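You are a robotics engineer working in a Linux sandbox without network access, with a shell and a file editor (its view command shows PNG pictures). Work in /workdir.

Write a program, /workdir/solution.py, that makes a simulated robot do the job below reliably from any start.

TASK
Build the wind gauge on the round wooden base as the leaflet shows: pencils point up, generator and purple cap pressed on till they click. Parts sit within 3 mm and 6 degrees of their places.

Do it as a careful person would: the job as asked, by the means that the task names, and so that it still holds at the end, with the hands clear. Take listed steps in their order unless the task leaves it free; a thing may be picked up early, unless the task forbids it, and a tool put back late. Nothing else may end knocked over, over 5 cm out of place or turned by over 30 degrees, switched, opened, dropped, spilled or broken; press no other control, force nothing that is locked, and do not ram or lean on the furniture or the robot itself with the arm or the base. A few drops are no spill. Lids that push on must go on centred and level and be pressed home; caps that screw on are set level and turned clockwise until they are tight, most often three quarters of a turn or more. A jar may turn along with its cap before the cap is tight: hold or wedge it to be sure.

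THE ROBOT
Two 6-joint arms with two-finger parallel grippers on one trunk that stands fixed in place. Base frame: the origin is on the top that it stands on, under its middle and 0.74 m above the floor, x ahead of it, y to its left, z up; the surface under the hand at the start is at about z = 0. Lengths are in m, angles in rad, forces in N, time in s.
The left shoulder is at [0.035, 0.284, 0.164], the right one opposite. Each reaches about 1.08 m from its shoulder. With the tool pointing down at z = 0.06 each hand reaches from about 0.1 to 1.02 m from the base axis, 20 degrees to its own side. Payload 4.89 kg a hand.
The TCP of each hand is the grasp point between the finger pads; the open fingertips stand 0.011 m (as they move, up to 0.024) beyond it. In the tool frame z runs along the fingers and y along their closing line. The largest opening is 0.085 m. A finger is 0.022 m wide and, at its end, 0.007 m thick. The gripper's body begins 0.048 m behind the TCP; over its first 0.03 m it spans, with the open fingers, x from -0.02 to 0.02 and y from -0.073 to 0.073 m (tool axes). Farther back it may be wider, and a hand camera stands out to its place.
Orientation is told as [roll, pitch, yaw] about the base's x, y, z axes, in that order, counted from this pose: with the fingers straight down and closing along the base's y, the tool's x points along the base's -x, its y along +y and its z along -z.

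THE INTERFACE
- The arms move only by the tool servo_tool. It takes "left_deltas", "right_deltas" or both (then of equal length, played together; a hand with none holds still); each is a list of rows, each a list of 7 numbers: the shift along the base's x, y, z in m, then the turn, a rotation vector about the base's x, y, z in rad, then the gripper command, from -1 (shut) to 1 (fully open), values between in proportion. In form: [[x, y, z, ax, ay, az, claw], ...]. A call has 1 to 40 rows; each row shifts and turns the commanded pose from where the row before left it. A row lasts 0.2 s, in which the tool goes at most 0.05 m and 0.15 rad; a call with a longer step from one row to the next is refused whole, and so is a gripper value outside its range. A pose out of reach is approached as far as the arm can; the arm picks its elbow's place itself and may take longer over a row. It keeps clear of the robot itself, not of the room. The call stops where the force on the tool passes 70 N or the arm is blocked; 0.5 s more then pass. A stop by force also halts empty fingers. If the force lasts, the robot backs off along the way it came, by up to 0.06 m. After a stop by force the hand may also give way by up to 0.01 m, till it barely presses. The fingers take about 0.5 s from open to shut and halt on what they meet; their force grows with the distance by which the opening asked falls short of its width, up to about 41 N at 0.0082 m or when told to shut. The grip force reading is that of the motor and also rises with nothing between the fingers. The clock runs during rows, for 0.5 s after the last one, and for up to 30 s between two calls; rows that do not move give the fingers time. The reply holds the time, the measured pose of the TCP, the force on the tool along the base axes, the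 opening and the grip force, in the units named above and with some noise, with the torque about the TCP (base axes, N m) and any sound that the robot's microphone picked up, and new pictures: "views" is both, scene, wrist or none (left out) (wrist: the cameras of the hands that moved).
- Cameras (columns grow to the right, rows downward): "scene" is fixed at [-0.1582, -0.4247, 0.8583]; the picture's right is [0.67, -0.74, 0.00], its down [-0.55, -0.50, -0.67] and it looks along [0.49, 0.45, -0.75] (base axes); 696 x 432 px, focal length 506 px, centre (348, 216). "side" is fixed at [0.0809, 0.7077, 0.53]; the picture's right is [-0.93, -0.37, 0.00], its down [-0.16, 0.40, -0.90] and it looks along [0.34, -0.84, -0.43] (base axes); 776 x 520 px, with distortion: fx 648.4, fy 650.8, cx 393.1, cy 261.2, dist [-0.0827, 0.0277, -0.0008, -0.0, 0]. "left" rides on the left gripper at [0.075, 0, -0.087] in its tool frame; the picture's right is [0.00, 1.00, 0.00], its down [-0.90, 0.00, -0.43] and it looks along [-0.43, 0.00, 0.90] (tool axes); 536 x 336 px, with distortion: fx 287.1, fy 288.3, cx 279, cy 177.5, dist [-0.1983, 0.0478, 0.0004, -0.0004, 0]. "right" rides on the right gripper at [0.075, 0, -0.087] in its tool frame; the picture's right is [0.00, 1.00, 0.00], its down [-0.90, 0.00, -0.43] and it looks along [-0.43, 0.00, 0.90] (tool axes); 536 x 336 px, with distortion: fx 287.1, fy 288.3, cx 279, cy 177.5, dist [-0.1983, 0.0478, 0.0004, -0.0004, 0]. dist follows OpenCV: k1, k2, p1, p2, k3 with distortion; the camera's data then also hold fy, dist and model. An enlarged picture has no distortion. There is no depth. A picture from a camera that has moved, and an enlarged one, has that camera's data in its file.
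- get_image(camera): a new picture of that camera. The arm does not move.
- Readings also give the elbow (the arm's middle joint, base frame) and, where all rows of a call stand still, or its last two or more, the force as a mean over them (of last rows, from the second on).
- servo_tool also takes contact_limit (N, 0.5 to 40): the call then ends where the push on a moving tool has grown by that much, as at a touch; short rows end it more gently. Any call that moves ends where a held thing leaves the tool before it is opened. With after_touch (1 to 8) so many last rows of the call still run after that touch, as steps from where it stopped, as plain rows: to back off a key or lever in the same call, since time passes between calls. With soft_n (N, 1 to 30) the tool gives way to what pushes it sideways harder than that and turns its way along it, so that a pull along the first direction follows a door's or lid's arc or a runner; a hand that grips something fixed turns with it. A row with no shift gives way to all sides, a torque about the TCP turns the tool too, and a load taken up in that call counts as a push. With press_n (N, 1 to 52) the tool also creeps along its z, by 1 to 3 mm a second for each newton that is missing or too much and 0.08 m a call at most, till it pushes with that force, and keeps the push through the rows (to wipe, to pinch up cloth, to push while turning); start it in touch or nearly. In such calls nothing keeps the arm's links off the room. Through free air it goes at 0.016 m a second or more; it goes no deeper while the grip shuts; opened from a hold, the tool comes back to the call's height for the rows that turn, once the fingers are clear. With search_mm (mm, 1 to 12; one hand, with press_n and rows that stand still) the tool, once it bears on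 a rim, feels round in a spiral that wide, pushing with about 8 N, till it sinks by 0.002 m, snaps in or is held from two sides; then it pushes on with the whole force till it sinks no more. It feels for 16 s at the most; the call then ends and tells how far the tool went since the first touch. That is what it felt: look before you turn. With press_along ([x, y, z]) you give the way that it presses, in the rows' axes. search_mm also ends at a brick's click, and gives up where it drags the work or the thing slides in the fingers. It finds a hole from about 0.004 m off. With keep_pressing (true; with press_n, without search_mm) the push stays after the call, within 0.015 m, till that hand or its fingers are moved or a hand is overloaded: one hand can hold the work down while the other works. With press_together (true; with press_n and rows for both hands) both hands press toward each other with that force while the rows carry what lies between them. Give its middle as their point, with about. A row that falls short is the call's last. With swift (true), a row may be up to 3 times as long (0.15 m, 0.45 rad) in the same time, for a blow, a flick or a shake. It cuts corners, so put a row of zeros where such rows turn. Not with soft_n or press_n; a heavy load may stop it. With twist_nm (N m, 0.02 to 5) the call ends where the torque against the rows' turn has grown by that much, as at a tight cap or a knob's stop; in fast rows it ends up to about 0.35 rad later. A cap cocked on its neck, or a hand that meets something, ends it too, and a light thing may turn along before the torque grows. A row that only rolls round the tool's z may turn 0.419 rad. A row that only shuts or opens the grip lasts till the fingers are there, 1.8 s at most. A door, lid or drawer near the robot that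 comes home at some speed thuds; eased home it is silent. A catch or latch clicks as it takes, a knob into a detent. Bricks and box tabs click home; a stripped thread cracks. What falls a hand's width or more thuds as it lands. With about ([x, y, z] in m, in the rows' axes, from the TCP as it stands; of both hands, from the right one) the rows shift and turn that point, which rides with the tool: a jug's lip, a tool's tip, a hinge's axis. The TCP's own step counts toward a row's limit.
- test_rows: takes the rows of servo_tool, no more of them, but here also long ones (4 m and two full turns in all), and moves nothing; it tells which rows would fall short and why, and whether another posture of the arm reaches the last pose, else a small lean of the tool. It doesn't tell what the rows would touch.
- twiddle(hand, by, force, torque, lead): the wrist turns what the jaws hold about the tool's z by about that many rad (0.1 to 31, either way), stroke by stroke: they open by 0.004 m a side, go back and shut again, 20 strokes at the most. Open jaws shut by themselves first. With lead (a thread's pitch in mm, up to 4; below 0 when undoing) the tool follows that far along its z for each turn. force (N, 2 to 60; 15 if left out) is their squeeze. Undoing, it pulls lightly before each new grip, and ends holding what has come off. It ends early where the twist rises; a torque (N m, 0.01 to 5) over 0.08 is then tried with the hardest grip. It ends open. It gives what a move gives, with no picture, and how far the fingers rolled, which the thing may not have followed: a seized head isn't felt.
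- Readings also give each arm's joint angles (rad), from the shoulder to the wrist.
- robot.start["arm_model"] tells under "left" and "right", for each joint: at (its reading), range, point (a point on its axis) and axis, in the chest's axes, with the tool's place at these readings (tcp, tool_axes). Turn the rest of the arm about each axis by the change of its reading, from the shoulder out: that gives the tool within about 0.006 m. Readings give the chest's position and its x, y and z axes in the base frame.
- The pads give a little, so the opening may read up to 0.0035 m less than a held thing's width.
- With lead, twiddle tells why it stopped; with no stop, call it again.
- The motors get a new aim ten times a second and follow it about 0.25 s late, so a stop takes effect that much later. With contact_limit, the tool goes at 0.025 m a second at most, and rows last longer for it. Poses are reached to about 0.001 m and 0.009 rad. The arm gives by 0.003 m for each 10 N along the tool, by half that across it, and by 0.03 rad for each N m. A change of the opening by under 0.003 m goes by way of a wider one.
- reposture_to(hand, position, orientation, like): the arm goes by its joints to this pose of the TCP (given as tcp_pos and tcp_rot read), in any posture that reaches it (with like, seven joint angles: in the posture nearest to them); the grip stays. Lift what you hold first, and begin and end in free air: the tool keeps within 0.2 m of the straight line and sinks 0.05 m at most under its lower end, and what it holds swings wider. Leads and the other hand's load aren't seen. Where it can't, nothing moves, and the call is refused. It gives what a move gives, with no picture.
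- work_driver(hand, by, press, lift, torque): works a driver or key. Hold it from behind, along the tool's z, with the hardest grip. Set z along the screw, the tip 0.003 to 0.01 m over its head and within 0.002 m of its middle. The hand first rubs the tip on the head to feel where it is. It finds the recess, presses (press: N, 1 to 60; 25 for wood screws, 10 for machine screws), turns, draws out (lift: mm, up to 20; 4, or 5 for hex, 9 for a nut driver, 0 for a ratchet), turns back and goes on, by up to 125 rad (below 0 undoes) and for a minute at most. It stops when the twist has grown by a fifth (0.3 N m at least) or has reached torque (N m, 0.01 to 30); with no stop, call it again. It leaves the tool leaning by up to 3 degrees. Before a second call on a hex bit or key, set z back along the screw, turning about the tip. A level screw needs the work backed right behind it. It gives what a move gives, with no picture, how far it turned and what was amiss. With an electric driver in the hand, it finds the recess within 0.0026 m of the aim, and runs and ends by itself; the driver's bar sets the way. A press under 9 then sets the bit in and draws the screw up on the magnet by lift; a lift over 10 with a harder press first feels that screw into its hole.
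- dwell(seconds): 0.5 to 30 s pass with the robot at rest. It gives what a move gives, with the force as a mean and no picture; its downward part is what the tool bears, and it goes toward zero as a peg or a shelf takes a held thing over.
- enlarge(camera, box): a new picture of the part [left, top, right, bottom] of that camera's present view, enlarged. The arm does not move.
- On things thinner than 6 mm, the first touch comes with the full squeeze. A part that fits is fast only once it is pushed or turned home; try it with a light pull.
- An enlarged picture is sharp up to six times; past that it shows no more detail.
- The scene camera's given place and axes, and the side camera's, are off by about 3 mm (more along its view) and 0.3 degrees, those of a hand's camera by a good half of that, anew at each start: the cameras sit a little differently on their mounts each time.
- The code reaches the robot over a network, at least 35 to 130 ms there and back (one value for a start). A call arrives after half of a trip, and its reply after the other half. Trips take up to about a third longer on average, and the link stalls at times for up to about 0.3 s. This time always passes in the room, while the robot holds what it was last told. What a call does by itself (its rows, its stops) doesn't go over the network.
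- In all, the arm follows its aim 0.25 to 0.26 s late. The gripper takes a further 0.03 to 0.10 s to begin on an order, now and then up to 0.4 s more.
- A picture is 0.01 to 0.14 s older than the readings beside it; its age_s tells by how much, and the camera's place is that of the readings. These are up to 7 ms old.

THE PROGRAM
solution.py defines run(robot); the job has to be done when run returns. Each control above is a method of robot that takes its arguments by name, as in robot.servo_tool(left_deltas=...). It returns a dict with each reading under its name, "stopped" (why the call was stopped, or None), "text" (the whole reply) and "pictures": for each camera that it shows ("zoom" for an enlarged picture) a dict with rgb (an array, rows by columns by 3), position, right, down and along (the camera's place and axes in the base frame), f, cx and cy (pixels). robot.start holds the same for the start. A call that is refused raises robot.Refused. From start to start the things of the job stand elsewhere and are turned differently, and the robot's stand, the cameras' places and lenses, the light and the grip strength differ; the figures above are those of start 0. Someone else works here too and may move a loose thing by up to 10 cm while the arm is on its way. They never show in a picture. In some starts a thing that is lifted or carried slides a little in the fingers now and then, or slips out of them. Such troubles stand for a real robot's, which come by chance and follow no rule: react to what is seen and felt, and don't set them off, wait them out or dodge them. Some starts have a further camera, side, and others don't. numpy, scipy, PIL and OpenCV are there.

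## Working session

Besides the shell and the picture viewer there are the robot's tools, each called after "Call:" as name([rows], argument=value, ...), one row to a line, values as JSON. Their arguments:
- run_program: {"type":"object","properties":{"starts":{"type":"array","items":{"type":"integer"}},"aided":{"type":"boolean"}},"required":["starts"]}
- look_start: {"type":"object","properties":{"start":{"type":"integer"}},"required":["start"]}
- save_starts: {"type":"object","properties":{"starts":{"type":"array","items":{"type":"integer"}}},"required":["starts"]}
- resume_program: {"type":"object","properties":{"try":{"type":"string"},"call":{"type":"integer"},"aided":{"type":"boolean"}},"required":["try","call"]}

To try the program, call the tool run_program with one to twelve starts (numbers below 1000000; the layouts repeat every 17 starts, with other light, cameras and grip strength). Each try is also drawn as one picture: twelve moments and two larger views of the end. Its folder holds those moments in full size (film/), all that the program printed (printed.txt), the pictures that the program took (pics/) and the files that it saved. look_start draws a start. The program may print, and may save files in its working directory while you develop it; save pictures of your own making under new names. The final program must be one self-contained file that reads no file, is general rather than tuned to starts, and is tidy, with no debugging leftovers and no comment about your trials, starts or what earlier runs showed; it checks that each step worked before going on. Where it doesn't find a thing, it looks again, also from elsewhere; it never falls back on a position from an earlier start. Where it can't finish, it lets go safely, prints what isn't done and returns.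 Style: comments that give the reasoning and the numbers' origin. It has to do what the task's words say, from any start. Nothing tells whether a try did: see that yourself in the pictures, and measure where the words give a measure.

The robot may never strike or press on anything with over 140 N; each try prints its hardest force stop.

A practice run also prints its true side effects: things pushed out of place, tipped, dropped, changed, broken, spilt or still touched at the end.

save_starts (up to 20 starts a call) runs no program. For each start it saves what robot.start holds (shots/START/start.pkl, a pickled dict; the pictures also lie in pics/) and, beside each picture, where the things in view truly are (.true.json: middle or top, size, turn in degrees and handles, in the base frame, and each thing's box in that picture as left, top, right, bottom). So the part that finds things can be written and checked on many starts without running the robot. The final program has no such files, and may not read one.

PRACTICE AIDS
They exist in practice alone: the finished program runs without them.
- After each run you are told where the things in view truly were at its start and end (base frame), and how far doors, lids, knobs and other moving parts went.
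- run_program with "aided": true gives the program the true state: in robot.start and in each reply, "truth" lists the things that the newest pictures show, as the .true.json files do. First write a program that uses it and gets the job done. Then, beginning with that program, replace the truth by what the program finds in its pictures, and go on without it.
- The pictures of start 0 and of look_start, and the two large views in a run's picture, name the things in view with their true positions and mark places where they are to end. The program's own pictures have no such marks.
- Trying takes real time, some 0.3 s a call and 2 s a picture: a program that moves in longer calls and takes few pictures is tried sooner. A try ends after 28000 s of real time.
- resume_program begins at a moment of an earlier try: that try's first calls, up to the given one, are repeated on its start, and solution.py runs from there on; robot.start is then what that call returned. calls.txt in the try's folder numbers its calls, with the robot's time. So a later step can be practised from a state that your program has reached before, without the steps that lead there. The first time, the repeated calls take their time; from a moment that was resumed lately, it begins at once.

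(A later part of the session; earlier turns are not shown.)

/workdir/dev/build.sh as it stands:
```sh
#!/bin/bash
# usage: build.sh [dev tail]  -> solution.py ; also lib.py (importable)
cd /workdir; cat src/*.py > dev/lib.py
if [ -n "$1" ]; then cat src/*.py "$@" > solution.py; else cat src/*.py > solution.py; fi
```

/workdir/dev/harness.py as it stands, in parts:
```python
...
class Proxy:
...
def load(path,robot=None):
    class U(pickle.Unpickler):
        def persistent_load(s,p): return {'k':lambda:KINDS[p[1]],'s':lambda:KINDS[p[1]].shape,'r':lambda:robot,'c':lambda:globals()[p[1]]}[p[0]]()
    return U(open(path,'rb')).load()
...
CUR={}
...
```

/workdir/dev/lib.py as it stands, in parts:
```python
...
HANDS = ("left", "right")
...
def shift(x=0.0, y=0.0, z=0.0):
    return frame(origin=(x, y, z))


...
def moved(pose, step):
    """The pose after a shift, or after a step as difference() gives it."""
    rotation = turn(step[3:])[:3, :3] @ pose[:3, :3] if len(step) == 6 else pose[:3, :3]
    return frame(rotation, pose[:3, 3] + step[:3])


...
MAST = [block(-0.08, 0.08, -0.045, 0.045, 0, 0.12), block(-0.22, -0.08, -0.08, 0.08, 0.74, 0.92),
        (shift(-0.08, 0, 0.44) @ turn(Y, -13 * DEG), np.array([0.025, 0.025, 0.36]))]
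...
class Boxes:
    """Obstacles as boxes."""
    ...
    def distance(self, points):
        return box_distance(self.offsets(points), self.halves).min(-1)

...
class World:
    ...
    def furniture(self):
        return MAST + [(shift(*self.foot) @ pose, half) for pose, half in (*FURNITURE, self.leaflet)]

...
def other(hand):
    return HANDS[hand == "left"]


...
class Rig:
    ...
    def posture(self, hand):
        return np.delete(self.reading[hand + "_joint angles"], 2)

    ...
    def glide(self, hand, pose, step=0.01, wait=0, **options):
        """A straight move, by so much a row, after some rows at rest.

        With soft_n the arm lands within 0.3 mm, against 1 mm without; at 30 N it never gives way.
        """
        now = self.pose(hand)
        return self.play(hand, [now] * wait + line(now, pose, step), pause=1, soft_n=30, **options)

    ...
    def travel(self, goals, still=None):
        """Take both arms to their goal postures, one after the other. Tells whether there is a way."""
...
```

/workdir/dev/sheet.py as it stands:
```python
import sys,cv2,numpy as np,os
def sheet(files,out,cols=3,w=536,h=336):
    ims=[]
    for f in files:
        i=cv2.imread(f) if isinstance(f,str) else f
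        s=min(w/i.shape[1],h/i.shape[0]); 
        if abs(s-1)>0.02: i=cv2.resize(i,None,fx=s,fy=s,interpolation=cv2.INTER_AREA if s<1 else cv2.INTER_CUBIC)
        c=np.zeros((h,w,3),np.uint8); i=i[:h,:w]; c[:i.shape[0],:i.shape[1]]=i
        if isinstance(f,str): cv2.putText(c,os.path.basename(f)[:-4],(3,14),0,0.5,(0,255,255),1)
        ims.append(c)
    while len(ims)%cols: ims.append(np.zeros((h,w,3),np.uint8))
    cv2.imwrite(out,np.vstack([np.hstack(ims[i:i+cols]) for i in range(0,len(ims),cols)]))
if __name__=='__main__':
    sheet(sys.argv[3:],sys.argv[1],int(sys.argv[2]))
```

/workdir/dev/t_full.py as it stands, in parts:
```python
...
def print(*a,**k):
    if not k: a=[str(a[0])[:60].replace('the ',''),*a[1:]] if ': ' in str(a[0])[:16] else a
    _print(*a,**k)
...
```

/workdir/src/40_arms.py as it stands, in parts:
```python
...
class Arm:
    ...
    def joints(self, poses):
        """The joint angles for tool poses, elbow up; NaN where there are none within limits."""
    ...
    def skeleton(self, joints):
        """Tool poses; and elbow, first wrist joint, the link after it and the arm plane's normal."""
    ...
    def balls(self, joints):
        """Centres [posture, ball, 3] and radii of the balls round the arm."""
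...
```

```bash
cd /workdir; cat src/46_finding.py
```

```text
# --------------------------------------------------------------------------------------------
# Finding things in pictures

def lens_pixels(lens, local):
    """Where points, given in a camera's axes, fall in its plain picture."""
    flat = local[..., :2] / np.maximum(local[..., 2:], 0.01)
    squares = np.minimum(np.sum(flat ** 2, -1, keepdims=True), 2)
    k1, k2 = lens.get("dist", (0, 0))[:2]
    return (lens["cx"], lens["cy"]) + lens["f"] * flat * (1 + k1 * squares + k2 * squares ** 2)


def ring_mean(image, inner, outer):
    """The image's mean over a ring round each cell; the radii are in cells."""
    radii = np.hypot(*np.ogrid[-outer:outer + 1, -outer:outer + 1])
    ring = (radii >= inner) & (radii <= outer)
    return cv2.filter2D(np.float32(image), -1, ring / ring.sum(), borderType=cv2.BORDER_CONSTANT)


def base_sightings(pictures):
    """Spots that look like the base from above, a wooden disc with blue on it; likeliest first."""
    cell = 3 * MM
    x, y = np.mgrid[0:0.68:cell, -0.8:0.8:cell]
    grid, total = np.dstack([x, y, np.full_like(x, 0.024)]), 0
    for picture in pictures:
        pixels = lens_pixels(picture, carry(inverse(camera_frame(picture)), grid))
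        seen = np.all((pixels > 0) & (pixels < picture["rgb"].shape[1::-1]), -1)
        if seen.any():
            rgb = sample(np.float32(picture["rgb"]), pixels)
            warmth = (rgb[..., 0] - rgb[..., 2]) / (rgb.sum(-1) + 30)
            warmth -= np.median(warmth[seen])  # most of the bench is grey or white
            wood, blue = seen & (warmth > 0.08) & (warmth < 0.4), seen & (warmth < -0.12)
            light = rgb.sum(-1) * seen
            contrast = (ring_mean(light * wood, 0, 19) / (ring_mean(wood, 0, 19) + 0.01)
                        / (ring_mean(light, 24, 30) / (ring_mean(seen, 24, 30) + 0.01) + 1))
            signs = (ring_mean(wood | blue, 0, 19) - ring_mean(wood | blue | ~seen, 24, 30),
                     ring_mean(wood, 0, 20), ring_mean(blue, 6, 17) / 0.08, (contrast - 0.9) / 0.3)
            total += np.prod(np.clip(signs, 0, 1), 0)
    peaks = (total == cv2.dilate(total, np.ones((31, 31)))) & (total > 0.1)
    return grid[peaks][np.argsort(-total[peaks])] * (1, 1, 0)


@lru_cache(None)
def aspects(kind):
    """How a part looks from all round, in steps of 15 degrees.

    Each aspect is the turn that takes the way to the eye to z, the length of the edges that
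    show, and some of their points (counted from the part's middle) and tangents.
    """
    shape, found = kind.shape, []
    for tilt in range(0, 91 if kind.reversible else 181, 15):
        count = max(1, round(24 * np.sin(tilt * DEG) / kind.sides))
        for bearing in np.arange(count) * 360 / kind.sides / count:
            rotation = swing(slanted(tilt, bearing), Z)[:3, :3]
            points, _, tangents = shape.edges(shape.middle + 0.3 * rotation[2])
            kept = distinct(points @ rotation[:2].T, tangents @ rotation[:2].T, 3 * MM)
            some = kept[np.linspace(0, len(kept) - 1, 90).astype(int)]
            found.append((rotation, len(kept), points[some] - shape.middle, tangents[some]))
    return found


def slant(rotations):
    """By how much a part's axis misses being upright or level, as it is when it rests on the flat."""
    tilts = np.arccos(np.clip(rotations[..., 2, 2], -1, 1))
    return tilts - np.round(tilts / (np.pi / 2)) * np.pi / 2


def guesses(kind, view, spot, count=5):
    """The poses, unlike each other, in which a part lying near a spot matches a picture best."""
    radius = length(kind.shape.half)
    reach = max(0.85 * radius, 14 * MM)
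    cut = Cutout(view, spot, 1.15 * radius + reach, reach / 19)
    way = unit(view.eye - spot)
    spins = swing(Z, way)[:3, :3] @ Rotation.from_rotvec(np.arange(48)[:, None] * 7.5 * DEG * Z).as_matrix()
    found = []
    for rotation, size, *vectors in aspects(kind):
        rotations = spins @ rotation
        resting = np.abs(slant(rotations)) < 10 * DEG  # these are set straight, and preferred
        rotations = Rotation.from_rotvec(unit(np.cross(rotations[:, :, 2], Z)) * (
            slant(rotations) * resting)[:, None]).as_matrix() @ rotations
        edges, tangents = (each @ rotations.transpose(0, 2, 1) for each in vectors)
        middles = spot - way * np.min(kind.shape.hull @ rotations[:, 2].T, 0)[:, None] / way[2]
        scores = cut.scores(cut.template(edges + middles[:, None], tangents), reach)
        merits = (scores.max((1, 2)) - 0.15) * size ** 0.3 * (1 + 0.1 * resting)
        found += zip(merits, rotations, middles, scores)
    poses = []
    for _, rotation, middle, scores in sorted(found, key=lambda entry: -entry[0])[:400]:
        pose = frame(rotation, middle + cut.best_shift(scores)) @ shift(*-kind.shape.middle)
        if all(apart(kind, pose, known) > 0.3 * radius for known in poses):
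            poses.append(pose)
            if len(poses) == count:
                break
    return poses


def apart(kind, pose, other_pose):
    """How far the corners of a part lie from each other in two poses."""
    corners = Thing(kind, other_pose).corners()
    return length(Thing(kind, kind.aligned(pose, other_pose)).corners() - corners).mean()


def faces_shown(thing, view, blockers):
    """The pixels of the faces that a thing turns to a camera, and the share of them that shows."""
    points = thing.points() + 0.3 * MM * thing.normals()
    points = points[np.sum(unit(view.eye - points) * thing.normals(), 1) > 0.35][::4]
    points = points[in_sight(points, view.eye, (), [thing])]
    shown = view.shows(points, blockers)
    return view.project(points[shown])[0], shown.mean()


def likeness(thing, view, blockers):
    """How well a picture bears out a thing's edges and its colour; NaN if too little of it shows."""
    pixels, share = faces_shown(thing, view, blockers)
    borne = support(thing.shape, thing.pose, [view.only(thing.colours)], blockers)[0]
    if share < 0.5 or len(borne) < 8:
        return np.nan
    return borne.mean() * min(sample(np.float32(view.tinted(thing.colours)), pixels[None]).mean() / 0.6, 1)


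def recognise(kind, colour, views, spot, world, likely=()):
    """The part near a spot, in the pose that explains the pictures best.

    The first picture is searched, and the second too if it is enlarged; the likely poses are
    tried as well. The evidence counts the edge points that are borne out, less a share of all.
    """
    views = [view.only([colour, *kind.trimmings]) for view in views]
    blockers = world.near(spot, 0.1)

    def weighed(pose, seen_in):
        part = Thing(kind, pose, colour, loose=True)
        buried = np.mean(part.points()[:, 2] < world.floor(part.points()) - 3 * MM)
        part.evidence = np.sum(np.concatenate(support(kind.shape, pose, seen_in, blockers)) - 0.35 - buried)
        return part

    reach = 4 * MM if len(views) == 1 else 14 * MM
    found = [weighed(fit(kind.shape, pose, views, reach, stiffness((4 * MM, 4 * MM, MM), 0.05), blockers), views)
             for pose in likely]
    for view in views[:1] + [view for view in views[1:2] if view.focal > 400]:
        # One picture hardly tells the distance: take it that the part lies on the ground...
        ground = world.ground(view.eye, spot)
        alike = [each for each in blockers if each.colour in shades(colour) and each.kind is not BASE]
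        rest = view.within(~view.silhouette(alike, 0))
        parts = [weighed(fit(kind.shape, pose, [view], 5 * MM, stiffness((0.01, 0.01, MM), 0.15), blockers), [view])
                 for pose in guesses(kind, rest, ground)]
        for rank, part in enumerate(sorted(parts, key=lambda part: -part.evidence)[:3]):
            if len(views) == 1 or part.evidence < 10:
                found += [weighed(part.pose, views)] if rank == 0 else []
                break
            # ...unless the others show it further along the line of sight.
            sight = swing(Z, view.eye - part.middle)[:3, :3]
            pose = nudge(kind.shape, part.pose, views, 24 * MM, stiffness((MM, MM, 0.01), 1, sight), blockers)
            found.append(weighed(fit(kind.shape, pose, views, 4 * MM, stiffness(0.005, 0.2), blockers), views))
    return max(found, key=lambda part: part.evidence)


def strays(view, world):
    """What a wide picture shows beyond the known things, as (spot, the colours it may have)."""
    rows, columns = view.rgb.shape[:2]
    pixels = np.moveaxis(np.mgrid[1:rows + 2:3, 1:columns + 2:3][::-1], 0, -1)
    ground, scale = view.on_level(pixels, MAT_TOP), view.focal / view.eye[2]

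    def fine(mask):
        return np.kron(mask, np.ones((3, 3), bool))[:rows, :columns]

    free = np.all(np.abs(ground - world.foot) < (0.31, 0.48, 1), -1) & (view.rays(pixels)[..., 2] < -0.4)
    free[free] = view.shows(ground[free]) & (Boxes(world.furniture()).free_share(ground[free], view.eye) == 1)
    free = ~grown(~fine(free), 6)
    rims = [np.abs(world.off_mat(view.on_level(pixels, level))) < 3 * MM for level in (0, MAT_TOP / 2, MAT_TOP)]
    rim, masks = grown(fine(np.any(rims, 0)), 2), {}
    # What has fallen on the base is more vivid than its wood, or paler.
    base, *things = *world.things, Thing(SOCKETS, world.things[0].pose)
    on_base = view.silhouette([base], 3 * MM)
    wood = view.hsv[on_base & view.tinted(["wood"]), 1]
    vividness = view.hsv[..., 1] - (np.median(wood) if len(wood) else 0.4)
    pale = ~grown(~on_base, 8 * MM * scale) & ~grown(vividness > -0.2, 1.5 * MM * scale)

    def unexplained(colour):
        known = [thing for thing in things if set(thing.colours) & set(shades(colour))]
        return free & ~view.silhouette(known, 3 * MM) & ~(on_base & (vividness < 0.15) & ("wood" in shades(colour)))

    for colour in [colour for colour in KIT if colour not in GREYS]:
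        masks[colour,] = view.tinted([colour]) & unexplained(colour)
    masks["yellow",] &= ~rim  # the mat lies on a wooden board
    # Elsewhere the grey parts show by their edges, which are sharper than those of shadows.
    sharp, soft = (length(np.dstack(relative_slopes(cv2.GaussianBlur(view.without_lines(scale), (0, 0), blur))))
                   for blur in (0.8, 3))
    explained = view.silhouette(world.things, 3 * MM) | grown(np.any(list(masks.values()), 0), 3) | rim
    masks[GREYS] = ((sharp - 1.2 * soft > 0.03) & ~explained | pale) & unexplained(GREYS[0])
    found = []
    for colours, mask in masks.items():
        spread = 0.35 * length(KIT[colours[0]][0].shape.half) * scale
        area = cv2.GaussianBlur(np.float32(mask), (0, 0), spread) * 2 * np.pi * (spread / scale) ** 2
        least = 70e-6 if colours == GREYS else 35e-6  # a third of what the faintest part gives
        peaks = (area > least) & (area == cv2.dilate(area, np.ones((int(3 * spread),) * 2)))
        spots = view.on_level(np.argwhere(peaks)[np.argsort(-area[peaks]), ::-1], MAT_TOP + 8 * MM)
        found += [(spot, colours) for spot in spots]
    return found
```

```bash
cd /workdir; for s in 25 29 32; do echo "== $s"; grep -n -B2 "leant" runs/023_start$s/log.txt | cut -c1-330 | head -24; done
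```

```text
== 25
694- > hand_over
695-   #641 t1247.0 r 40r d[ 207.42   84.45 -196.13] c0.04 {} -> [ 308.1 -222.5  368.3] F[0.5, 0.0, 0.8] op44.2 stopped in row 23 (right hand): the arm was blocked (forearm on something outside); the commanded pose is now the measured one
696:      TEXT ['the right forearm leant on something, up to 54 N', 'hardest press of base, trunk or arm so far: 50 N', 'stops so far: 1', 'stopped in row 23 (right hand): the arm was blocked (forearm on something outside); the commanded pose is now the measured one'] ['the right forearm leant on something, up to 54 N', 'hardest
697-  SETBACK the right arm fell short of its goal: stopped in row 23 (right hand): the arm was blocked (forearm on something outside); the commanded pose is now the measured one
698-   #642 t1248.0 r 4r d[ 0.  0. 20.] c0.04 {'soft_n': 30} -> [ 306.6 -222.8  368.6] F[0.3, 0.1, -0.7] op44.2 stopped in row 2 (right hand): the arm was blocked (forearm on something outside); the commanded pose is now the measured one
699:      TEXT ['the right forearm leant on something, up to 69 N', 'hardest press of base, trunk or arm so far: 66 N', 'stops so far: 2', 'stopped in row 2 (right hand): the arm was blocked (forearm on something outside); the commanded pose is now the measured one'] ['the right forearm leant on something, up to 69 N', 'hardest 
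700- > put_down
701-   #643 t1251.0 l 11r d[ 59.6  -29.46  41.93] c-1.00 {} -> [ 219.4 -138.3  134.4] F[-0.08, -0.01, 0.17] op31.3 
702:      TEXT ['the right forearm leant on something, up to 4 N', 'hardest press of base, trunk or arm so far: 66 N', 'stops so far: 2'] ['the right forearm leant on something, up to 4 N', 'hardest press of base, trunk or arm so far', 'stops so far']
== 29
701-   #620 t1233.7 r 11r d[ 33.93  39.47 -50.42] c-0.72 {'soft_n': 30, 'contact_limit': 5} -> [359.1 195.2 143.6] F[-0.9, -0.5, -0.6] op12.1 
702-   #621 t1236.6 r 9r d[ 15.87  16.86 -19.81] c-0.72 {'soft_n': 30, 'contact_limit': 5} -> [366.5 208.3 148.9] F[-0.4, -0.2, -0.8] op12.1 stopped in row 8 (right hand): the arm was blocked (forearm on something outside); the commanded pose is now the measured one
703:      TEXT ['the right forearm leant on something, up to 69 N', 'hardest press of base, trunk or arm so far: 65 N', 'stops so far: 1', 'stopped in row 8 (right hand): the arm was blocked (forearm on something outside); the commanded pose is now the measured one'] ['the right forearm leant on something, up to 69 N', 'hardest 
== 32
800-   #763 t1436.8 r 10r d[ 33.62  34.06 -48.66] c-0.72 {'soft_n': 30, 'contact_limit': 5} -> [357.3 196.4 144.7] F[0.0, 0.0, -0.4] op12.6 
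801-   #764 t1439.2 r 9r d[ 15.86  15.29 -20.39] c-0.72 {'soft_n': 30, 'contact_limit': 5} -> [373.7 212.  127. ] F[-0.6, 0.4, -0.8] op12.6 
802:      TEXT ['the right forearm leant on something, up to 24 N'] ['the right forearm leant on something, up to 24 N']
803-   #765 t1440.1 r 2r d[-1.25 -1.05 -1.74] c-0.72 {'press_n': 1} -> [372.4 210.3 126.5] F[-0.4, -0.3, -0.2] op12.6 
804:      TEXT ['the right forearm leant on something, up to 32 N', 'hardest press of base, trunk or arm so far: 32 N'] ['the right forearm leant on something, up to 32 N', 'hardest press of base, trunk or arm so far']
805-   #766 t1441.1 r 2r d[-0.57  0.01 -0.41] c-0.72 {'press_n': 1} -> [372.5 210.4 128.6] F[0.1, -0.1, 0.1] op12.6 
806:      TEXT ['the right forearm leant on something, up to 37 N', 'hardest press of base, trunk or arm so far: 37 N'] ['the right forearm leant on something, up to 37 N', 'hardest press of base, trunk or arm so far']
807-   #767 t1442.0 r 2r d[-1.34 -0.79 -1.61] c-0.72 {'press_n': 1} -> [370.3 208.8 125.6] F[-0.6, 0.4, -0.1] op12.6 
808:      TEXT ['the right forearm leant on something, up to 37 N', 'hardest press of base, trunk or arm so far: 37 N'] ['the right forearm leant on something, up to 37 N', 'hardest press of base, trunk or arm so far']
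809-   #768 t1443.4 r 3r d[0. 0. 0.] c-1.00 {} -> [369.5 209.5 125.1] F[0.37, 2.29, 1.39] op3.9 
810:      TEXT ['the right forearm leant on something, up to 22 N', 'hardest press of base, trunk or arm so far: 37 N'] ['the right forearm leant on something, up to 22 N', 'hardest press of base, trunk or arm so far']
811- > let_go
812-   #769 t1444.7 l 3r d[0. 0. 0.] c-0.01 {} -> [416.8 219.7 135.8] F[-0.4, -0.32, -0.33] op42.5 
813:      TEXT ['the right forearm leant on something, up to 15 N', 'hardest press of base, trunk or arm so far: 37 N'] ['the right forearm leant on something, up to 15 N', 'hardest press of base, trunk or arm so far']
814-   #770 t1446.9 l 8r d[29.99 30.89 41.79] c-0.01 {'soft_n': 30} -> [446.  250.7 178.3] F[0.3, 0.1, -0.3] op42.5 
815:      TEXT ['the right forearm leant on something, up to 14 N', 'hardest press of base, trunk or arm so far: 37 N'] ['the right forearm leant on something, up to 14 N', 'hardest press of base, trunk or arm so far']
816- > bring
817-   #771 t1452.0 r 22r d[   2.8  -254.99  103.26] c-1.00 {} -> [371.8 -46.5 226.2] F[-0.06, -0.13, 0.03] op3.9 
818:      TEXT ['the right forearm leant on something, up to 14 N', 'hardest press of base, trunk or arm so far: 37 N'] ['the right forearm leant on something, up to 14 N', 'hardest press of base, trunk or arm so far']
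--
900-      TEXT ['hardest press of base, trunk or arm so far: 37 N'] ['hardest press of base, trunk or arm so far']
901-   #818 t1547.0 r 9r d[ 16.64  16.15 -19.91] c-0.72 {'soft_n': 30, 'contact_limit': 5} -> [372.2 215.9 132.6] F[-0.2, 0.6, 0.1] op12.0 
902:      TEXT ['the right forearm leant on something, up to 42 N', 'hardest press of base, trunk or arm so far: 42 N'] ['the right forearm leant on something, up to 42 N', 'hardest press of base, trunk or arm so far']
903-   #819 t1547.9 r 2r d[-1.7  -2.05 -3.01] c-0.72 {'press_n': 1} -> [370.4 213.4 129.4] F[0.3, 0.2, -0.2] op12.0 
```

```bash
cd /workdir; ls runs/023_start32 | grep -v -E "^(fit|rec)" | head -40; sed -n 760,768p runs/023_start32/calls.txt | cut -c1-300; sed -n 786,800p runs/023_start32/log.txt | cut -c1-200; ls runs/023_start32/pics | head; ls runs/023_start32/pics | wc -l; cat dev/ld.py | head -40
```

```text
calls.txt
ck_123.pkl
ck_161.pkl
ck_450.pkl
ck_492.pkl
ck_533.pkl
ck_576.pkl
ck_615.pkl
ck_655.pkl
ck_692.pkl
ck_737.pkl
ck_792.pkl
ck_81.pkl
ck_845.pkl
ck_944.pkl
film
film.png
log.txt
pics
printed.txt
solution.py
760 1431.1 s enlarge
761 1431.2 s enlarge
762 1432.2 s dwell
763 1436.8 s servo_tool
764 1439.2 s servo_tool
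765 1440.1 s servo_tool
766 1441.1 s servo_tool
767 1442.0 s servo_tool
768 1443.4 s servo_tool
 > pick
   #749 t1405.2 r 14r d[ 211.31 -126.72  187.02] c0.04 {} -> [ 504.5 -403.2  292.2] F[0.13, -0.24, -0.25] op44.4 
   #750 t1409.1 l 17r d[ 120.24 -294.98 -208.25] c0.04 {} -> [ 275.2 -310.3   83.1] F[-0.1, 0.16, -0.27] op44.3 
   fit752_185_scoop moved[-0.13 -0.21  0.13  0.11  0.17 -0.12] at[ 279.78 -239.43   17.29] tilt90.0 sc[0.78 0.77 0.83]
 > close_on
   #753 t1412.2 l 5r d[ -0.71   3.24 -10.82] c-0.01 {'soft_n': 30, 'contact_limit': 5} -> [ 274.7 -307.    72.2] F[0.4, 0.6, -0.2] op42.4 
   #754 t1414.6 l 9r d[ -3.4    9.99 -27.9 ] c-0.01 {'soft_n': 30, 'contact_limit': 5} -> [ 271.7 -297.    44.2] F[-0.1, -0.3, 0.5] op42.4 
   #755 t1415.9 l 3r d[0. 0. 0.] c-1.00 {} -> [ 271.7 -297.1   44.2] F[-0.14, -0.01, 0.15] op31.7 
   #756 t1417.9 l 7r d[ 0.  0. 60.] c-1.00 {'soft_n': 30} -> [ 271.5 -297.4  105.1] F[-0.4, 0.3, 0.6] op31.7 
 > hand_over
   #757 t1423.9 l 27r d[144.99 516.25  30.85] c-1.00 {} -> [416.4 219.5 136.1] F[-0.2, 0.07, 0.06] op31.7 
   #758 t1429.9 r 27r d[-181.89  561.62  -99.43] c0.04 {} -> [324.2 161.8 193.3] F[-0.39, 0.15, 0.14] op44.4 
   fit762_186_scoop moved[-0.1   0.19  0.25  0.2  -0.42  0.64] at[369.86 235.75  95.09] tilt55.8 sc[0.7  0.87]
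 > close_on
   #763 t1436.8 r 10r d[ 33.62  34.06 -48.66] c-0.72 {'soft_n': 30, 'contact_limit': 5} -> [357.3 196.4 144.7] F[0.0, 0.0, -0.4] op12.6 
000_left.json
000_left.png
000_right.json
000_right.png
000_scene.json
000_scene.png
000_side.json
000_side.png
003_zoom.json
003_zoom.png
554
import sys,pickle,time,glob
sys.path.insert(0,'/workdir/dev')
import os
_cwd=os.getcwd(); os.chdir('/tmp')
exec(compile(open('/workdir/dev/lib.py').read()+open('/workdir/dev/harness.py').read().split("CUR={}")[0],'/workdir/dev/lib.py','exec'))
os.chdir(_cwd)
from sheet import sheet
def ov(view,things,scale=2,crop=None,blockers=()):
    img=cv2.resize(np.uint8(view.rgb),None,fx=scale,fy=scale,interpolation=cv2.INTER_CUBIC); allp=[]
    for shape,pose in things:
        pts,tg=view.edges_of(shape,pose,blockers)
        if not len(pts): continue
        px=view.project(carry(pose,pts))[0]; allp.append(px)
        for p,q in zip(px,support(shape,pose,[view],blockers)[0]):
            cv2.circle(img,tuple(np.int32(((p+0.5)*scale-0.5)*16)),14,(255,0,255) if q<0.4 else (0,255,0),-1,cv2.LINE_AA,4)
    if crop and allp:
        allp=np.concatenate(allp); lo=np.maximum((allp.min(0)-crop)*scale,0).astype(int); hi=((allp.max(0)+crop)*scale).astype(int)
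        img=img[lo[1]:hi[1],lo[0]:hi[0]]
    return img
def show(imgs,out='/tmp/o.png',cols=3,w=640,h=400): sheet([np.ascontiguousarray(np.uint8(i)[...,::-1]) for i in imgs],out,cols,w,h)
def survey(n): return load(f'/workdir/dev/survey{n}.pkl')
SURVEYS=[1,2,4,5,6,7,8,10,11,12,14,15,16]
```

```bash
cd /workdir; cat > dev/e_arm.py <<'E'
from ld import *
import json
for run,ck,tag in (('023_start32',737,'fit762_186_scoop'),):
    b,start=load(f'runs/{run}/ck_{ck}.pkl')
    kind,p0,p1,views,a,k,bl=load(f'runs/{run}/{tag}.pkl')
    v=views[0]
    print(b.world.foot)
    for h,(pose,op,c,r) in zip(HANDS,v.arms):
        arm=b.rig.arms[h]
        for dz in (0,0.07,0.1):
            T=pose@shift(z=dz)
            j=arm.joints(T); print(h,dz,T[:3,3],j)
            poses,elbow,wrist,onward,side=arm.skeleton(j); print('  elbow',elbow,'wrist',wrist)
            cen,rad=arm.balls(j)
            for name,boxes in (('mast',MAST),('furn',b.world.furniture()[3:])):
                d=Boxes(boxes).distance(cen[0])-rad; print('   ',name,d.min()*1000,d.argmin(),cen[0,d.argmin()])
E
dev/py dev/e_arm.py; cat runs/023_start32/pics/000_scene.json | head -c 900
```

```text
[ 0.33 -0.05  0.  ]
left 0 [0.42 0.22 0.14] [[-0.12  0.14  2.02  1.48  1.1  -0.99]]
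  elbow [[0.12 0.43 0.58]] wrist [[0.44 0.47 0.37]]
    mast 159.50527963052312 6 [0.08 0.27 0.16]
    furn 41.74871783167855 0 [0.06 0.42 0.03]
left 0.07 [0.38 0.18 0.09] [[-0.05  0.16  2.16  1.67  1.06 -0.92]]
  elbow [[0.13 0.42 0.58]] wrist [[0.42 0.44 0.32]]
    mast 158.546538534367 6 [0.07 0.27 0.16]
    furn 41.74871783167855 0 [0.06 0.42 0.03]
left 0.1 [0.37 0.17 0.07] [[-0.02  0.19  2.21  1.77  1.04 -0.89]]
  elbow [[0.14 0.42 0.58]] wrist [[0.4  0.43 0.29]]
    mast 158.37456315069784 6 [0.06 0.27 0.16]
    furn 41.74871783167855 0 [0.06 0.42 0.03]
right 0 [0.32 0.16 0.19] [[0.98 0.28 2.1  3.19 1.71 1.18]]
  elbow [[ 0.13 -0.32  0.57]] wrist [[ 0.27 -0.1   0.29]]
    mast 122.29733110017067 29 [ 0.15 -0.03  0.27]
    furn 79.875866086866 0 [ 0.06 -0.42  0.03]
right 0.07 [0.36 0.2  0.15] [[0.97 0.46 2.   3.27 1.69 1.16]]
  elbow [[ 0.17 -0.26  0.54]] wrist [[ 0.31 -0.06  0.24]]
    mast 106.3753930603095 29 [0.19 0.   0.22]
    furn 79.875866086866 0 [ 0.06 -0.42  0.03]
right 0.1 [0.37 0.21 0.12] [[0.96 0.54 1.95 3.29 1.69 1.16]]
  elbow [[ 0.18 -0.24  0.53]] wrist [[ 0.32 -0.05  0.22]]
    mast 105.02307475631716 29 [0.2  0.02 0.2 ]
    furn 79.875866086866 0 [ 0.06 -0.42  0.03]
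{"position": [-0.0189, 0.0891, 1.0317], "right": [-0.3654, -0.9309, 0.0], "down": [-0.8687, 0.341, -0.3592], "along": [0.3343, -0.1312, -0.9333], "f": 449.3, "cx": 348.0, "cy": 216.0, "age_s": 0.124}
```

```bash
cd /workdir; for s in 25 29 32; do echo $s; cat runs/023_start$s/pics/000_scene.json; echo; cat runs/023_start$s/pics/000_side.json 2>/dev/null | cut -c1-200; echo; done; sed -n 680,696p runs/023_start25/log.txt | cut -c1-200; ls runs/023_start32/film
```

```text
25
{"position": [0.3145, 0.9639, 0.5994], "right": [-0.9972, 0.0751, 0.0], "down": [0.0398, 0.5282, -0.8482], "along": [-0.0637, -0.8458, -0.5297], "f": 593.5, "cx": 348.0, "cy": 216.0, "age_s": 0.042}
{"position": [0.0756, 0.1485, 1.0264], "right": [0.0792, -0.9969, 0.0], "down": [-0.9635, -0.0766, -0.2565], "along": [0.2557, 0.0203, -0.9665], "f": 648.4, "cx": 393.1, "cy": 261.2, "fy": 650.8, "dis

29
{"position": [0.2923, 0.6988, 0.6158], "right": [-0.9923, -0.1235, 0.0], "down": [-0.0718, 0.5771, -0.8135], "along": [0.1005, -0.8073, -0.5815], "f": 553.9, "cx": 348.0, "cy": 216.0, "age_s": 0.099}
{"position": [0.105, 0.1219, 0.9992], "right": [-0.5215, -0.8533, 0.0], "down": [-0.8151, 0.4982, -0.2956], "along": [0.2523, -0.1542, -0.9553], "f": 488.3, "cx": 393.1, "cy": 261.2, "fy": 490.0, "dis

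32
{"position": [-0.0189, 0.0891, 1.0317], "right": [-0.3654, -0.9309, 0.0], "down": [-0.8687, 0.341, -0.3592], "along": [0.3343, -0.1312, -0.9333], "f": 449.3, "cx": 348.0, "cy": 216.0, "age_s": 0.124}
{"position": [0.3433, 0.7689, 0.5387], "right": [-0.9989, -0.047, 0.0], "down": [-0.0222, 0.4718, -0.8814], "along": [0.0415, -0.8805, -0.4723], "f": 636.7, "cx": 393.1, "cy": 261.2, "fy": 639.0, "dis

 plan 6.7 1.8s
     left w34 lean20 az-103 tip[51.02 -4.06  0.9 ] gap4 so0.04 c0.3+1.7
     left w34 lean46 az79 tip[51.02 -4.06  0.9 ] gap4 so0.1 c0.3+1.7
     right w4 lean47 az-83 tip[23.03  0.    0.59] gap4 so0.1 c0.3+0.2
     right w4 lean13 az-0 tip[23.03  0.    0.59] gap4 so0.04 c0.3+0.2
 > pick
   #633 t1226.0 r 15r d[  50.58 -114.12  313.28] c0.04 {} -> [ 271.9 -224.1  389. ] F[0.08, -0.08, 0.2] op44.2 
   #634 t1232.2 l 28r d[-305.41 -347.46 -236.59] c0.04 {} -> [ 157.9 -124.    68.7] F[0.2, -0.33, -0.08] op43.9 
   fit636_147_scoop moved[ 0.08  0.09 -0.13 -0.1   0.14  0.14] at[186.98 -57.86   4.83] tilt90.0 sc[0.76 0.77 0.77]
 > close_on
   #637 t1235.2 l 4r d[ 0.92  4.56 -8.51] c-0.01 {'soft_n': 30, 'contact_limit': 5} -> [ 158.8 -118.9   60.2] F[0.7, -0.2, 0.6] op41.4 
   #638 t1237.5 l 9r d[  0.44  10.   -28.13] c-0.01 {'soft_n': 30, 'contact_limit': 5} -> [ 159.5 -108.5   32.2] F[-0.2, 0.2, -0.3] op41.4 
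   #639 t1238.9 l 3r d[0. 0. 0.] c-1.00 {} -> [ 159.5 -108.6   32.5] F[0.09, -0.15, 0.26] op31.3 
   #640 t1240.9 l 7r d[ 0.  0. 60.] c-1.00 {'soft_n': 30} -> [ 159.4 -108.1   92.2] F[-1.0, 0.0, -0.1] op31.3 
 > hand_over
   #641 t1247.0 r 40r d[ 207.42   84.45 -196.13] c0.04 {} -> [ 308.1 -222.5  368.3] F[0.5, 0.0, 0.8] op44.2 stopped in row 23 (right hand): the arm was blocked (forearm on something outside); the comm
      TEXT ['the right forearm leant on something, up to 54 N', 'hardest press of base, trunk or arm so far: 50 N', 'stops so far: 1', 'stopped in row 23 (right hand): the arm was blocked (forearm on 
00_0s.png
01_75s.png
02_120s.png
03_215s.png
04_303s.png
05_467s.png
06_644s.png
07_928s.png
08_1093s.png
09_1357s.png
10_1594s.png
11_1873s.png
```

View /workdir/runs/023_start32/film.png

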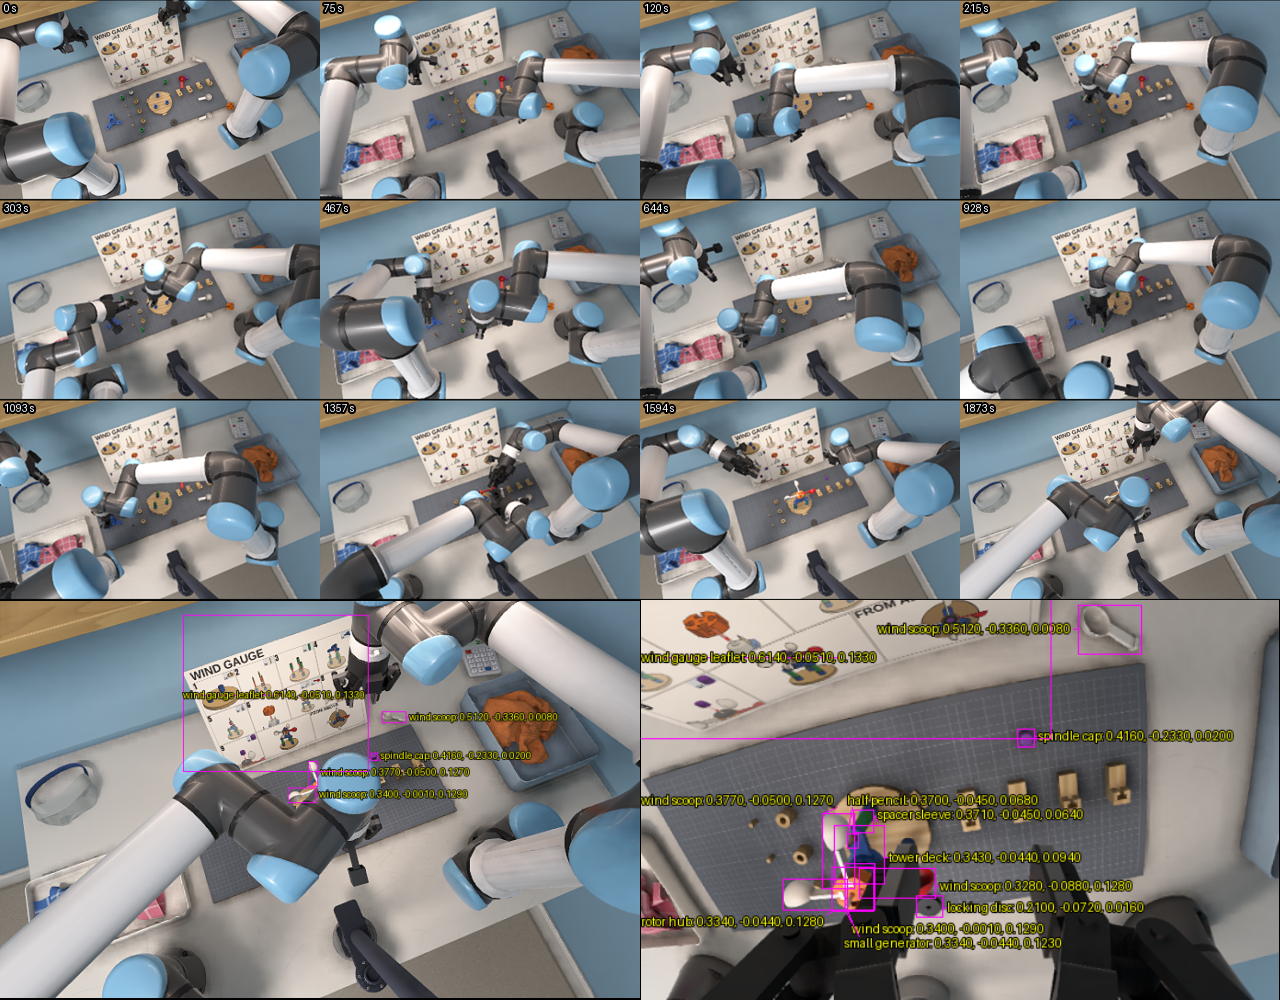

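```bash
cd /workdir; cat > dev/t_arm.py <<'E'
def run(robot):
    p=Proxy(robot); CUR['robot']=p
    b,_=load('/workdir/runs/023_start32/ck_81.pkl',p); rig=b.rig; rig.reading=robot.start
    goal=np.array([0.98,0.28,2.1,3.19,1.71,1.18])
    left=np.array([-0.8,-0.15,1.85,1.7,1.57,0.])
    print(rig.travel({'left':left,'right':goal}))
    T=rig.pose('right')
    for dz in (0.07,0.09,0.1,0.11,0.12,0.13,0.14):
        rig.glide('right',T@shift(z=dz),contact_limit=5)
        j=rig.posture('right'); _,e,w,_,_=rig.arms['right'].skeleton(j)
        print(dz,j,rig.reading['right_elbow'],w,[l for l in rig.reading['text'].split('\n') if 'lean' in l])
        if dz==0.1:
            for cam in ('side','scene'): robot.get_image(camera=cam)
        if 'lean' in rig.reading['text']: break
    for cam in ('side','scene'): robot.get_image(camera=cam)
E
dev/build.sh dev/harness.py dev/t_arm.py
```

```text
(no output)
```

Call:
run_program(starts=[32], aided=true)

```text
start 32: the program ran to its end; ended at 21 s after 13 calls; force stops 0; side effects: none; picture: runs/024_start32/film.png
truly, at the start (base frame, m): half pencil middle [0.27, 0.07, 0.056], turned -90.0 degrees; spacer sleeve middle [0.424, 0.131, 0.032], turned -138.0 degrees; half pencil middle [0.325, 0.07, 0.056], turned -70.0 degrees; spacer sleeve middle [0.227, 0.09, 0.032], turned 81.0 degrees; half pencil middle [0.38, 0.07, 0.056], turned -50.0 degrees; spacer sleeve middle [0.428, -0.111, 0.032], turned -13.0 degrees; tower deck middle [0.334, 0.213, 0.022], turned -90.0 degrees; rotor hub middle [0.185, -0.377, 0.017], turned -17.0 degrees; wind scoop middle [0.401, -0.196, 0.019], turned -22.0 degrees; wind scoop middle [0.183, -0.234, 0.008], turned -93.0 degrees; wind scoop middle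 [0.273, -0.274, 0.019], turned -101.0 degrees; wind scoop middle [0.506, -0.331, 0.007], turned 60.0 degrees; locking disc middle [0.21, -0.072, 0.016], turned -63.0 degrees; small generator middle [0.439, 0.078, 0.043], turned -44.0 degrees; spindle cap middle [0.416, -0.233, 0.02], turned -19.0 degrees; wind gauge leaflet middle [0.614, -0.051, 0.133], turned -87.0 degrees
truly, at the end (base frame, m): half pencil middle [0.27, 0.07, 0.056], turned -90.0 degrees; spacer sleeve middle [0.424, 0.131, 0.032], turned -138.0 degrees; half pencil middle [0.325, 0.07, 0.056], turned -70.0 degrees; spacer sleeve middle [0.227, 0.09, 0.032], turned 81.0 degrees; spacer sleeve middle [0.428, -0.111, 0.032], turned -13.0 degrees; tower deck middle [0.334, 0.213, 0.022], turned -90.0 degrees; wind scoop middle [0.401, -0.196, 0.019], turned -22.0 degrees; wind scoop middle [0.273, -0.274, 0.019], turned -101.0 degrees; wind scoop middle [0.506, -0.331, 0.007], turned 60.0 degrees; locking disc middle [0.21, -0.072, 0.016], turned -63.0 degrees; small generator middle [0.439, 0.078, 0.043], turned -44.0 degrees; spindle cap middle [0.416, -0.233, 0.02], turned -19.0 degrees; safety goggles middle [0.61, 0.575, 0.037], turned -70.0 degrees; tower base middle [0.335, -0.045, 0.028], turned -90.0 degrees; grey work board middle [0.335, -0.045, 0.02], turned -90.0 degrees; blue wiping cloth middle [0.295, 0.6, 0.023], its own corners [[0.339, 0.583, 0.005], [0.283, 0.509, 0.006], [0.28, 0.638, 0.035], [0.353, 0.686, 0.017]], 24% lying open
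True
0.07 [0.96 0.46 2.   3.27 1.7  1.17] [0.1627, -0.2633, 0.5451] [[ 0.31 -0.06  0.24]] []
0.09 [0.96 0.51 1.96 3.29 1.69 1.17] [0.1751, -0.2458, 0.5354] [[ 0.32 -0.05  0.23]] []
0.1 [0.95 0.54 1.95 3.29 1.69 1.16] [0.1783, -0.2373, 0.5305] [[ 0.32 -0.05  0.22]] []
0.11 [0.95 0.56 1.93 3.3  1.69 1.16] [0.1861, -0.2326, 0.5246] [[ 0.33 -0.04  0.21]] []
0.12 [0.95 0.58 1.91 3.3  1.69 1.16] [0.1903, -0.2245, 0.5209] [[ 0.33 -0.04  0.21]] []
0.13 [0.95 0.61 1.89 3.31 1.69 1.16] [0.1944, -0.219, 0.5129] [[ 0.34 -0.03  0.2 ]] []
0.14 [0.95 0.63 1.87 3.31 1.68 1.16] [0.1998, -0.2114, 0.5086] [[ 0.34 -0.03  0.19]] []
```

```bash
cd /workdir; ls runs/024_start32/pics; python -c "
import cv2,glob,numpy as np
f=sorted(glob.glob('runs/024_start32/pics/*side.png'))+sorted(glob.glob('runs/024_start32/pics/*scene.png'))
print(f)
a=cv2.imread(f[1]); b=cv2.imread(f[4]); 
cv2.imwrite('/tmp/o.png',np.hstack([a,cv2.resize(b,(838,520))]))"
```

```text
000_left.json
000_left.png
000_right.json
000_right.png
000_scene.json
000_scene.png
000_side.json
000_side.png
008_side.json
008_side.png
009_scene.json
009_scene.png
014_side.json
014_side.png
015_scene.json
015_scene.png
['runs/024_start32/pics/000_side.png', 'runs/024_start32/pics/008_side.png', 'runs/024_start32/pics/014_side.png', 'runs/024_start32/pics/000_scene.png', 'runs/024_start32/pics/009_scene.png', 'runs/024_start32/pics/015_scene.png']
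```

View /tmp/o.png

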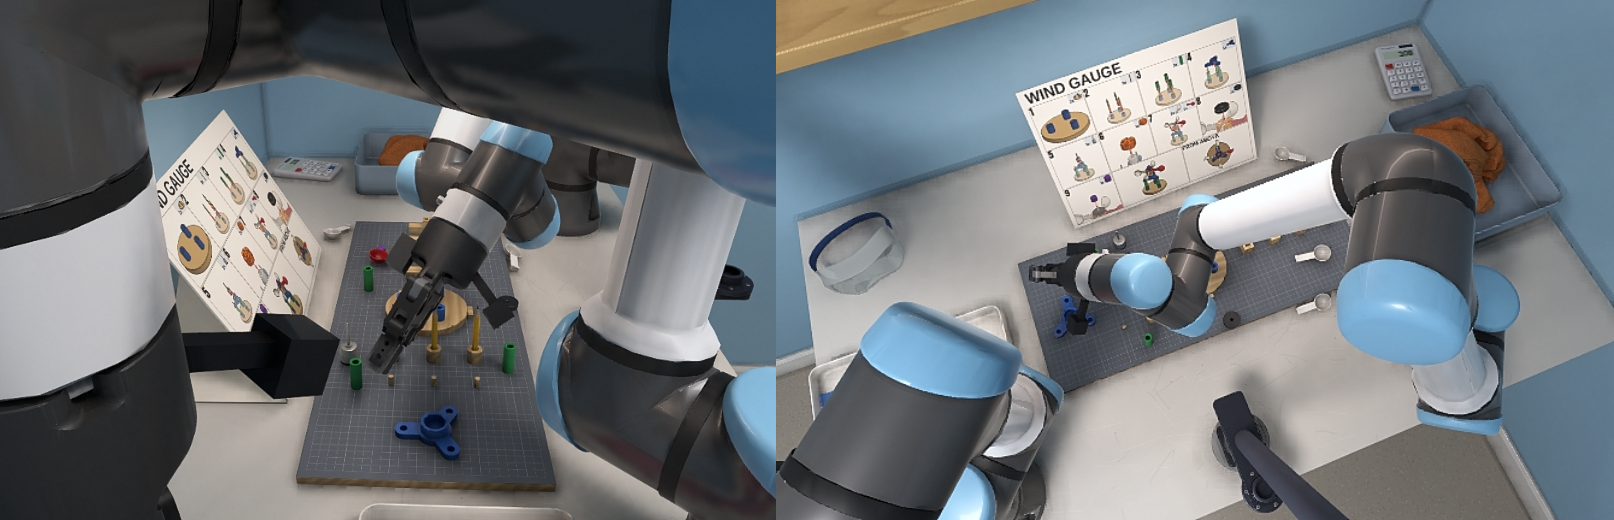

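```bash
cd /workdir; cat > dev/t_arm.py <<'E'
def posture_for(arm,w,pitch,tilt=np.pi/2):
    r=(np.array(w)-arm.base)*arm.mirror; pan=np.arctan2(r[1],r[0]); ahead=np.hypot(r[0],r[1]); up=r[2]
    elbow=np.arccos((ahead**2+up**2-arm.UPPER**2-arm.FORE**2)/(2*arm.UPPER*arm.FORE))
    lift=np.arctan2(ahead,up)-np.arctan2(arm.FORE*np.sin(elbow),arm.UPPER+arm.FORE*np.cos(elbow))
    return np.array([pan,lift,elbow,lift+elbow-pitch,tilt,0])
def run(robot):
    p=Proxy(robot); CUR['robot']=p
    b,_=load('/workdir/runs/023_start32/ck_81.pkl',p); rig=b.rig; rig.reading=robot.start
    def probe(hand,w,pitch,way,n):
        goal=posture_for(rig.arms[hand],w,pitch)
        idle=np.array([-0.8,-0.15,1.85,1.7,1.57,0.])
        ok=rig.travel({other(hand):idle,hand:goal})
        if not ok: print('no way',w,goal); return
        T=rig.pose(hand)
        for i in range(n):
            rig.glide(hand,moved(rig.pose(hand),np.array(way)*0.003))
            if 'leant' in rig.reading['text'] or rig.reading['stopped']: break
        j=rig.posture(hand); _,e,w,_,_=rig.arms[hand].skeleton(j)
        print(hand,i,j,e*1000,w*1000,[l for l in rig.reading['text'].split('\n') if 'leant' in l],rig.reading['stopped'])
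        rig.glide(hand,T)
    probe('left',(0.335,-0.045,0.17),-np.pi/2,-Z,30)
    probe('right',(0.5,-0.42,0.53),0,Z,35)
    probe('right',(0.30,-0.3,0.66),0,X,30)
    probe('right',(0.6,-0.42,0.42),0.3,X,45)
E
dev/build.sh dev/harness.py dev/t_arm.py
```

```text
(no output)
```

Call:
run_program(starts=[32], aided=true)

```text
start 32: the program ran to its end; ended at 104 s after 70 calls; force stops 0; side effects: gauge leaflet is still touched; picture: runs/025_start32/film.png
truly, at the start (base frame, m): half pencil middle [0.27, 0.07, 0.056], turned -90.0 degrees; spacer sleeve middle [0.424, 0.131, 0.032], turned -138.0 degrees; half pencil middle [0.325, 0.07, 0.056], turned -70.0 degrees; spacer sleeve middle [0.227, 0.09, 0.032], turned 81.0 degrees; half pencil middle [0.38, 0.07, 0.056], turned -50.0 degrees; spacer sleeve middle [0.428, -0.111, 0.032], turned -13.0 degrees; tower deck middle [0.334, 0.213, 0.022], turned -90.0 degrees; rotor hub middle [0.185, -0.377, 0.017], turned -17.0 degrees; wind scoop middle [0.401, -0.196, 0.019], turned -22.0 degrees; wind scoop middle [0.183, -0.234, 0.008], turned -93.0 degrees; wind scoop middle [0.273, -0.274, 0.019], turned -101.0 degrees; wind scoop middle [0.506, -0.331, 0.007], turned 60.0 degrees; locking disc middle [0.21, -0.072, 0.016], turned -63.0 degrees; small generator middle [0.439, 0.078, 0.043], turned -44.0 degrees; spindle cap middle [0.416, -0.233, 0.02], turned -19.0 degrees; wind gauge leaflet middle [0.614, -0.051, 0.133], turned -87.0 degrees
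truly, at the end (base frame, m): half pencil middle [0.27, 0.07, 0.056], turned -90.0 degrees; spacer sleeve middle [0.424, 0.131, 0.032], turned -138.0 degrees; half pencil middle [0.325, 0.07, 0.056], turned -70.0 degrees; spacer sleeve middle [0.227, 0.09, 0.032], turned 81.0 degrees; half pencil middle [0.38, 0.07, 0.056], turned -50.0 degrees; spacer sleeve middle [0.428, -0.111, 0.032], turned -13.0 degrees; tower deck middle [0.334, 0.213, 0.022], turned -90.0 degrees; rotor hub middle [0.185, -0.377, 0.017], turned -17.0 degrees; wind scoop middle [0.401, -0.196, 0.019], turned -22.0 degrees; wind scoop middle [0.183, -0.234, 0.008], turned -93.0 degrees; wind scoop middle [0.273, -0.274, 0.019], turned -101.0 degrees; wind scoop middle [0.506, -0.331, 0.007], turned 60.0 degrees; locking disc middle [0.21, -0.072, 0.016], turned -63.0 degrees; small generator middle [0.439, 0.078, 0.043], turned -44.0 degrees; spindle cap middle [0.416, -0.233, 0.02], turned -19.0 degrees; wind gauge leaflet middle [0.63, -0.06, 0.133], turned -83.0 degrees
left 21 [ 1.03  0.87  1.69  4.14  1.56 -0.  ] [[227.06 140.08 436.75]] [[336.53 -43.46 108.13]] ['the left forearm leant on something, up to 36 N'] None
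right 20 [-0.    0.12  1.44  1.55  1.56  0.01] [[ 109.71 -420.1   586.09]] [[ 501.66 -420.88  592.29]] ['the right forearm leant on something, up to 29 N'] None
right 10 [ 0.43 -0.22  1.58  1.36  1.57 -0.04] [[ -23.53 -458.15  578.94]] [[ 325.37 -298.98  660.2 ]] ['the right wrist leant on something, up to 22 N'] None
right 2 [ 0.    0.43  1.48  1.6   1.57 -0.01] [[ 236.88 -420.    550.49]] [[ 606.94 -420.    421.16]] ['the right wrist leant on something, up to 44 N'] None
```

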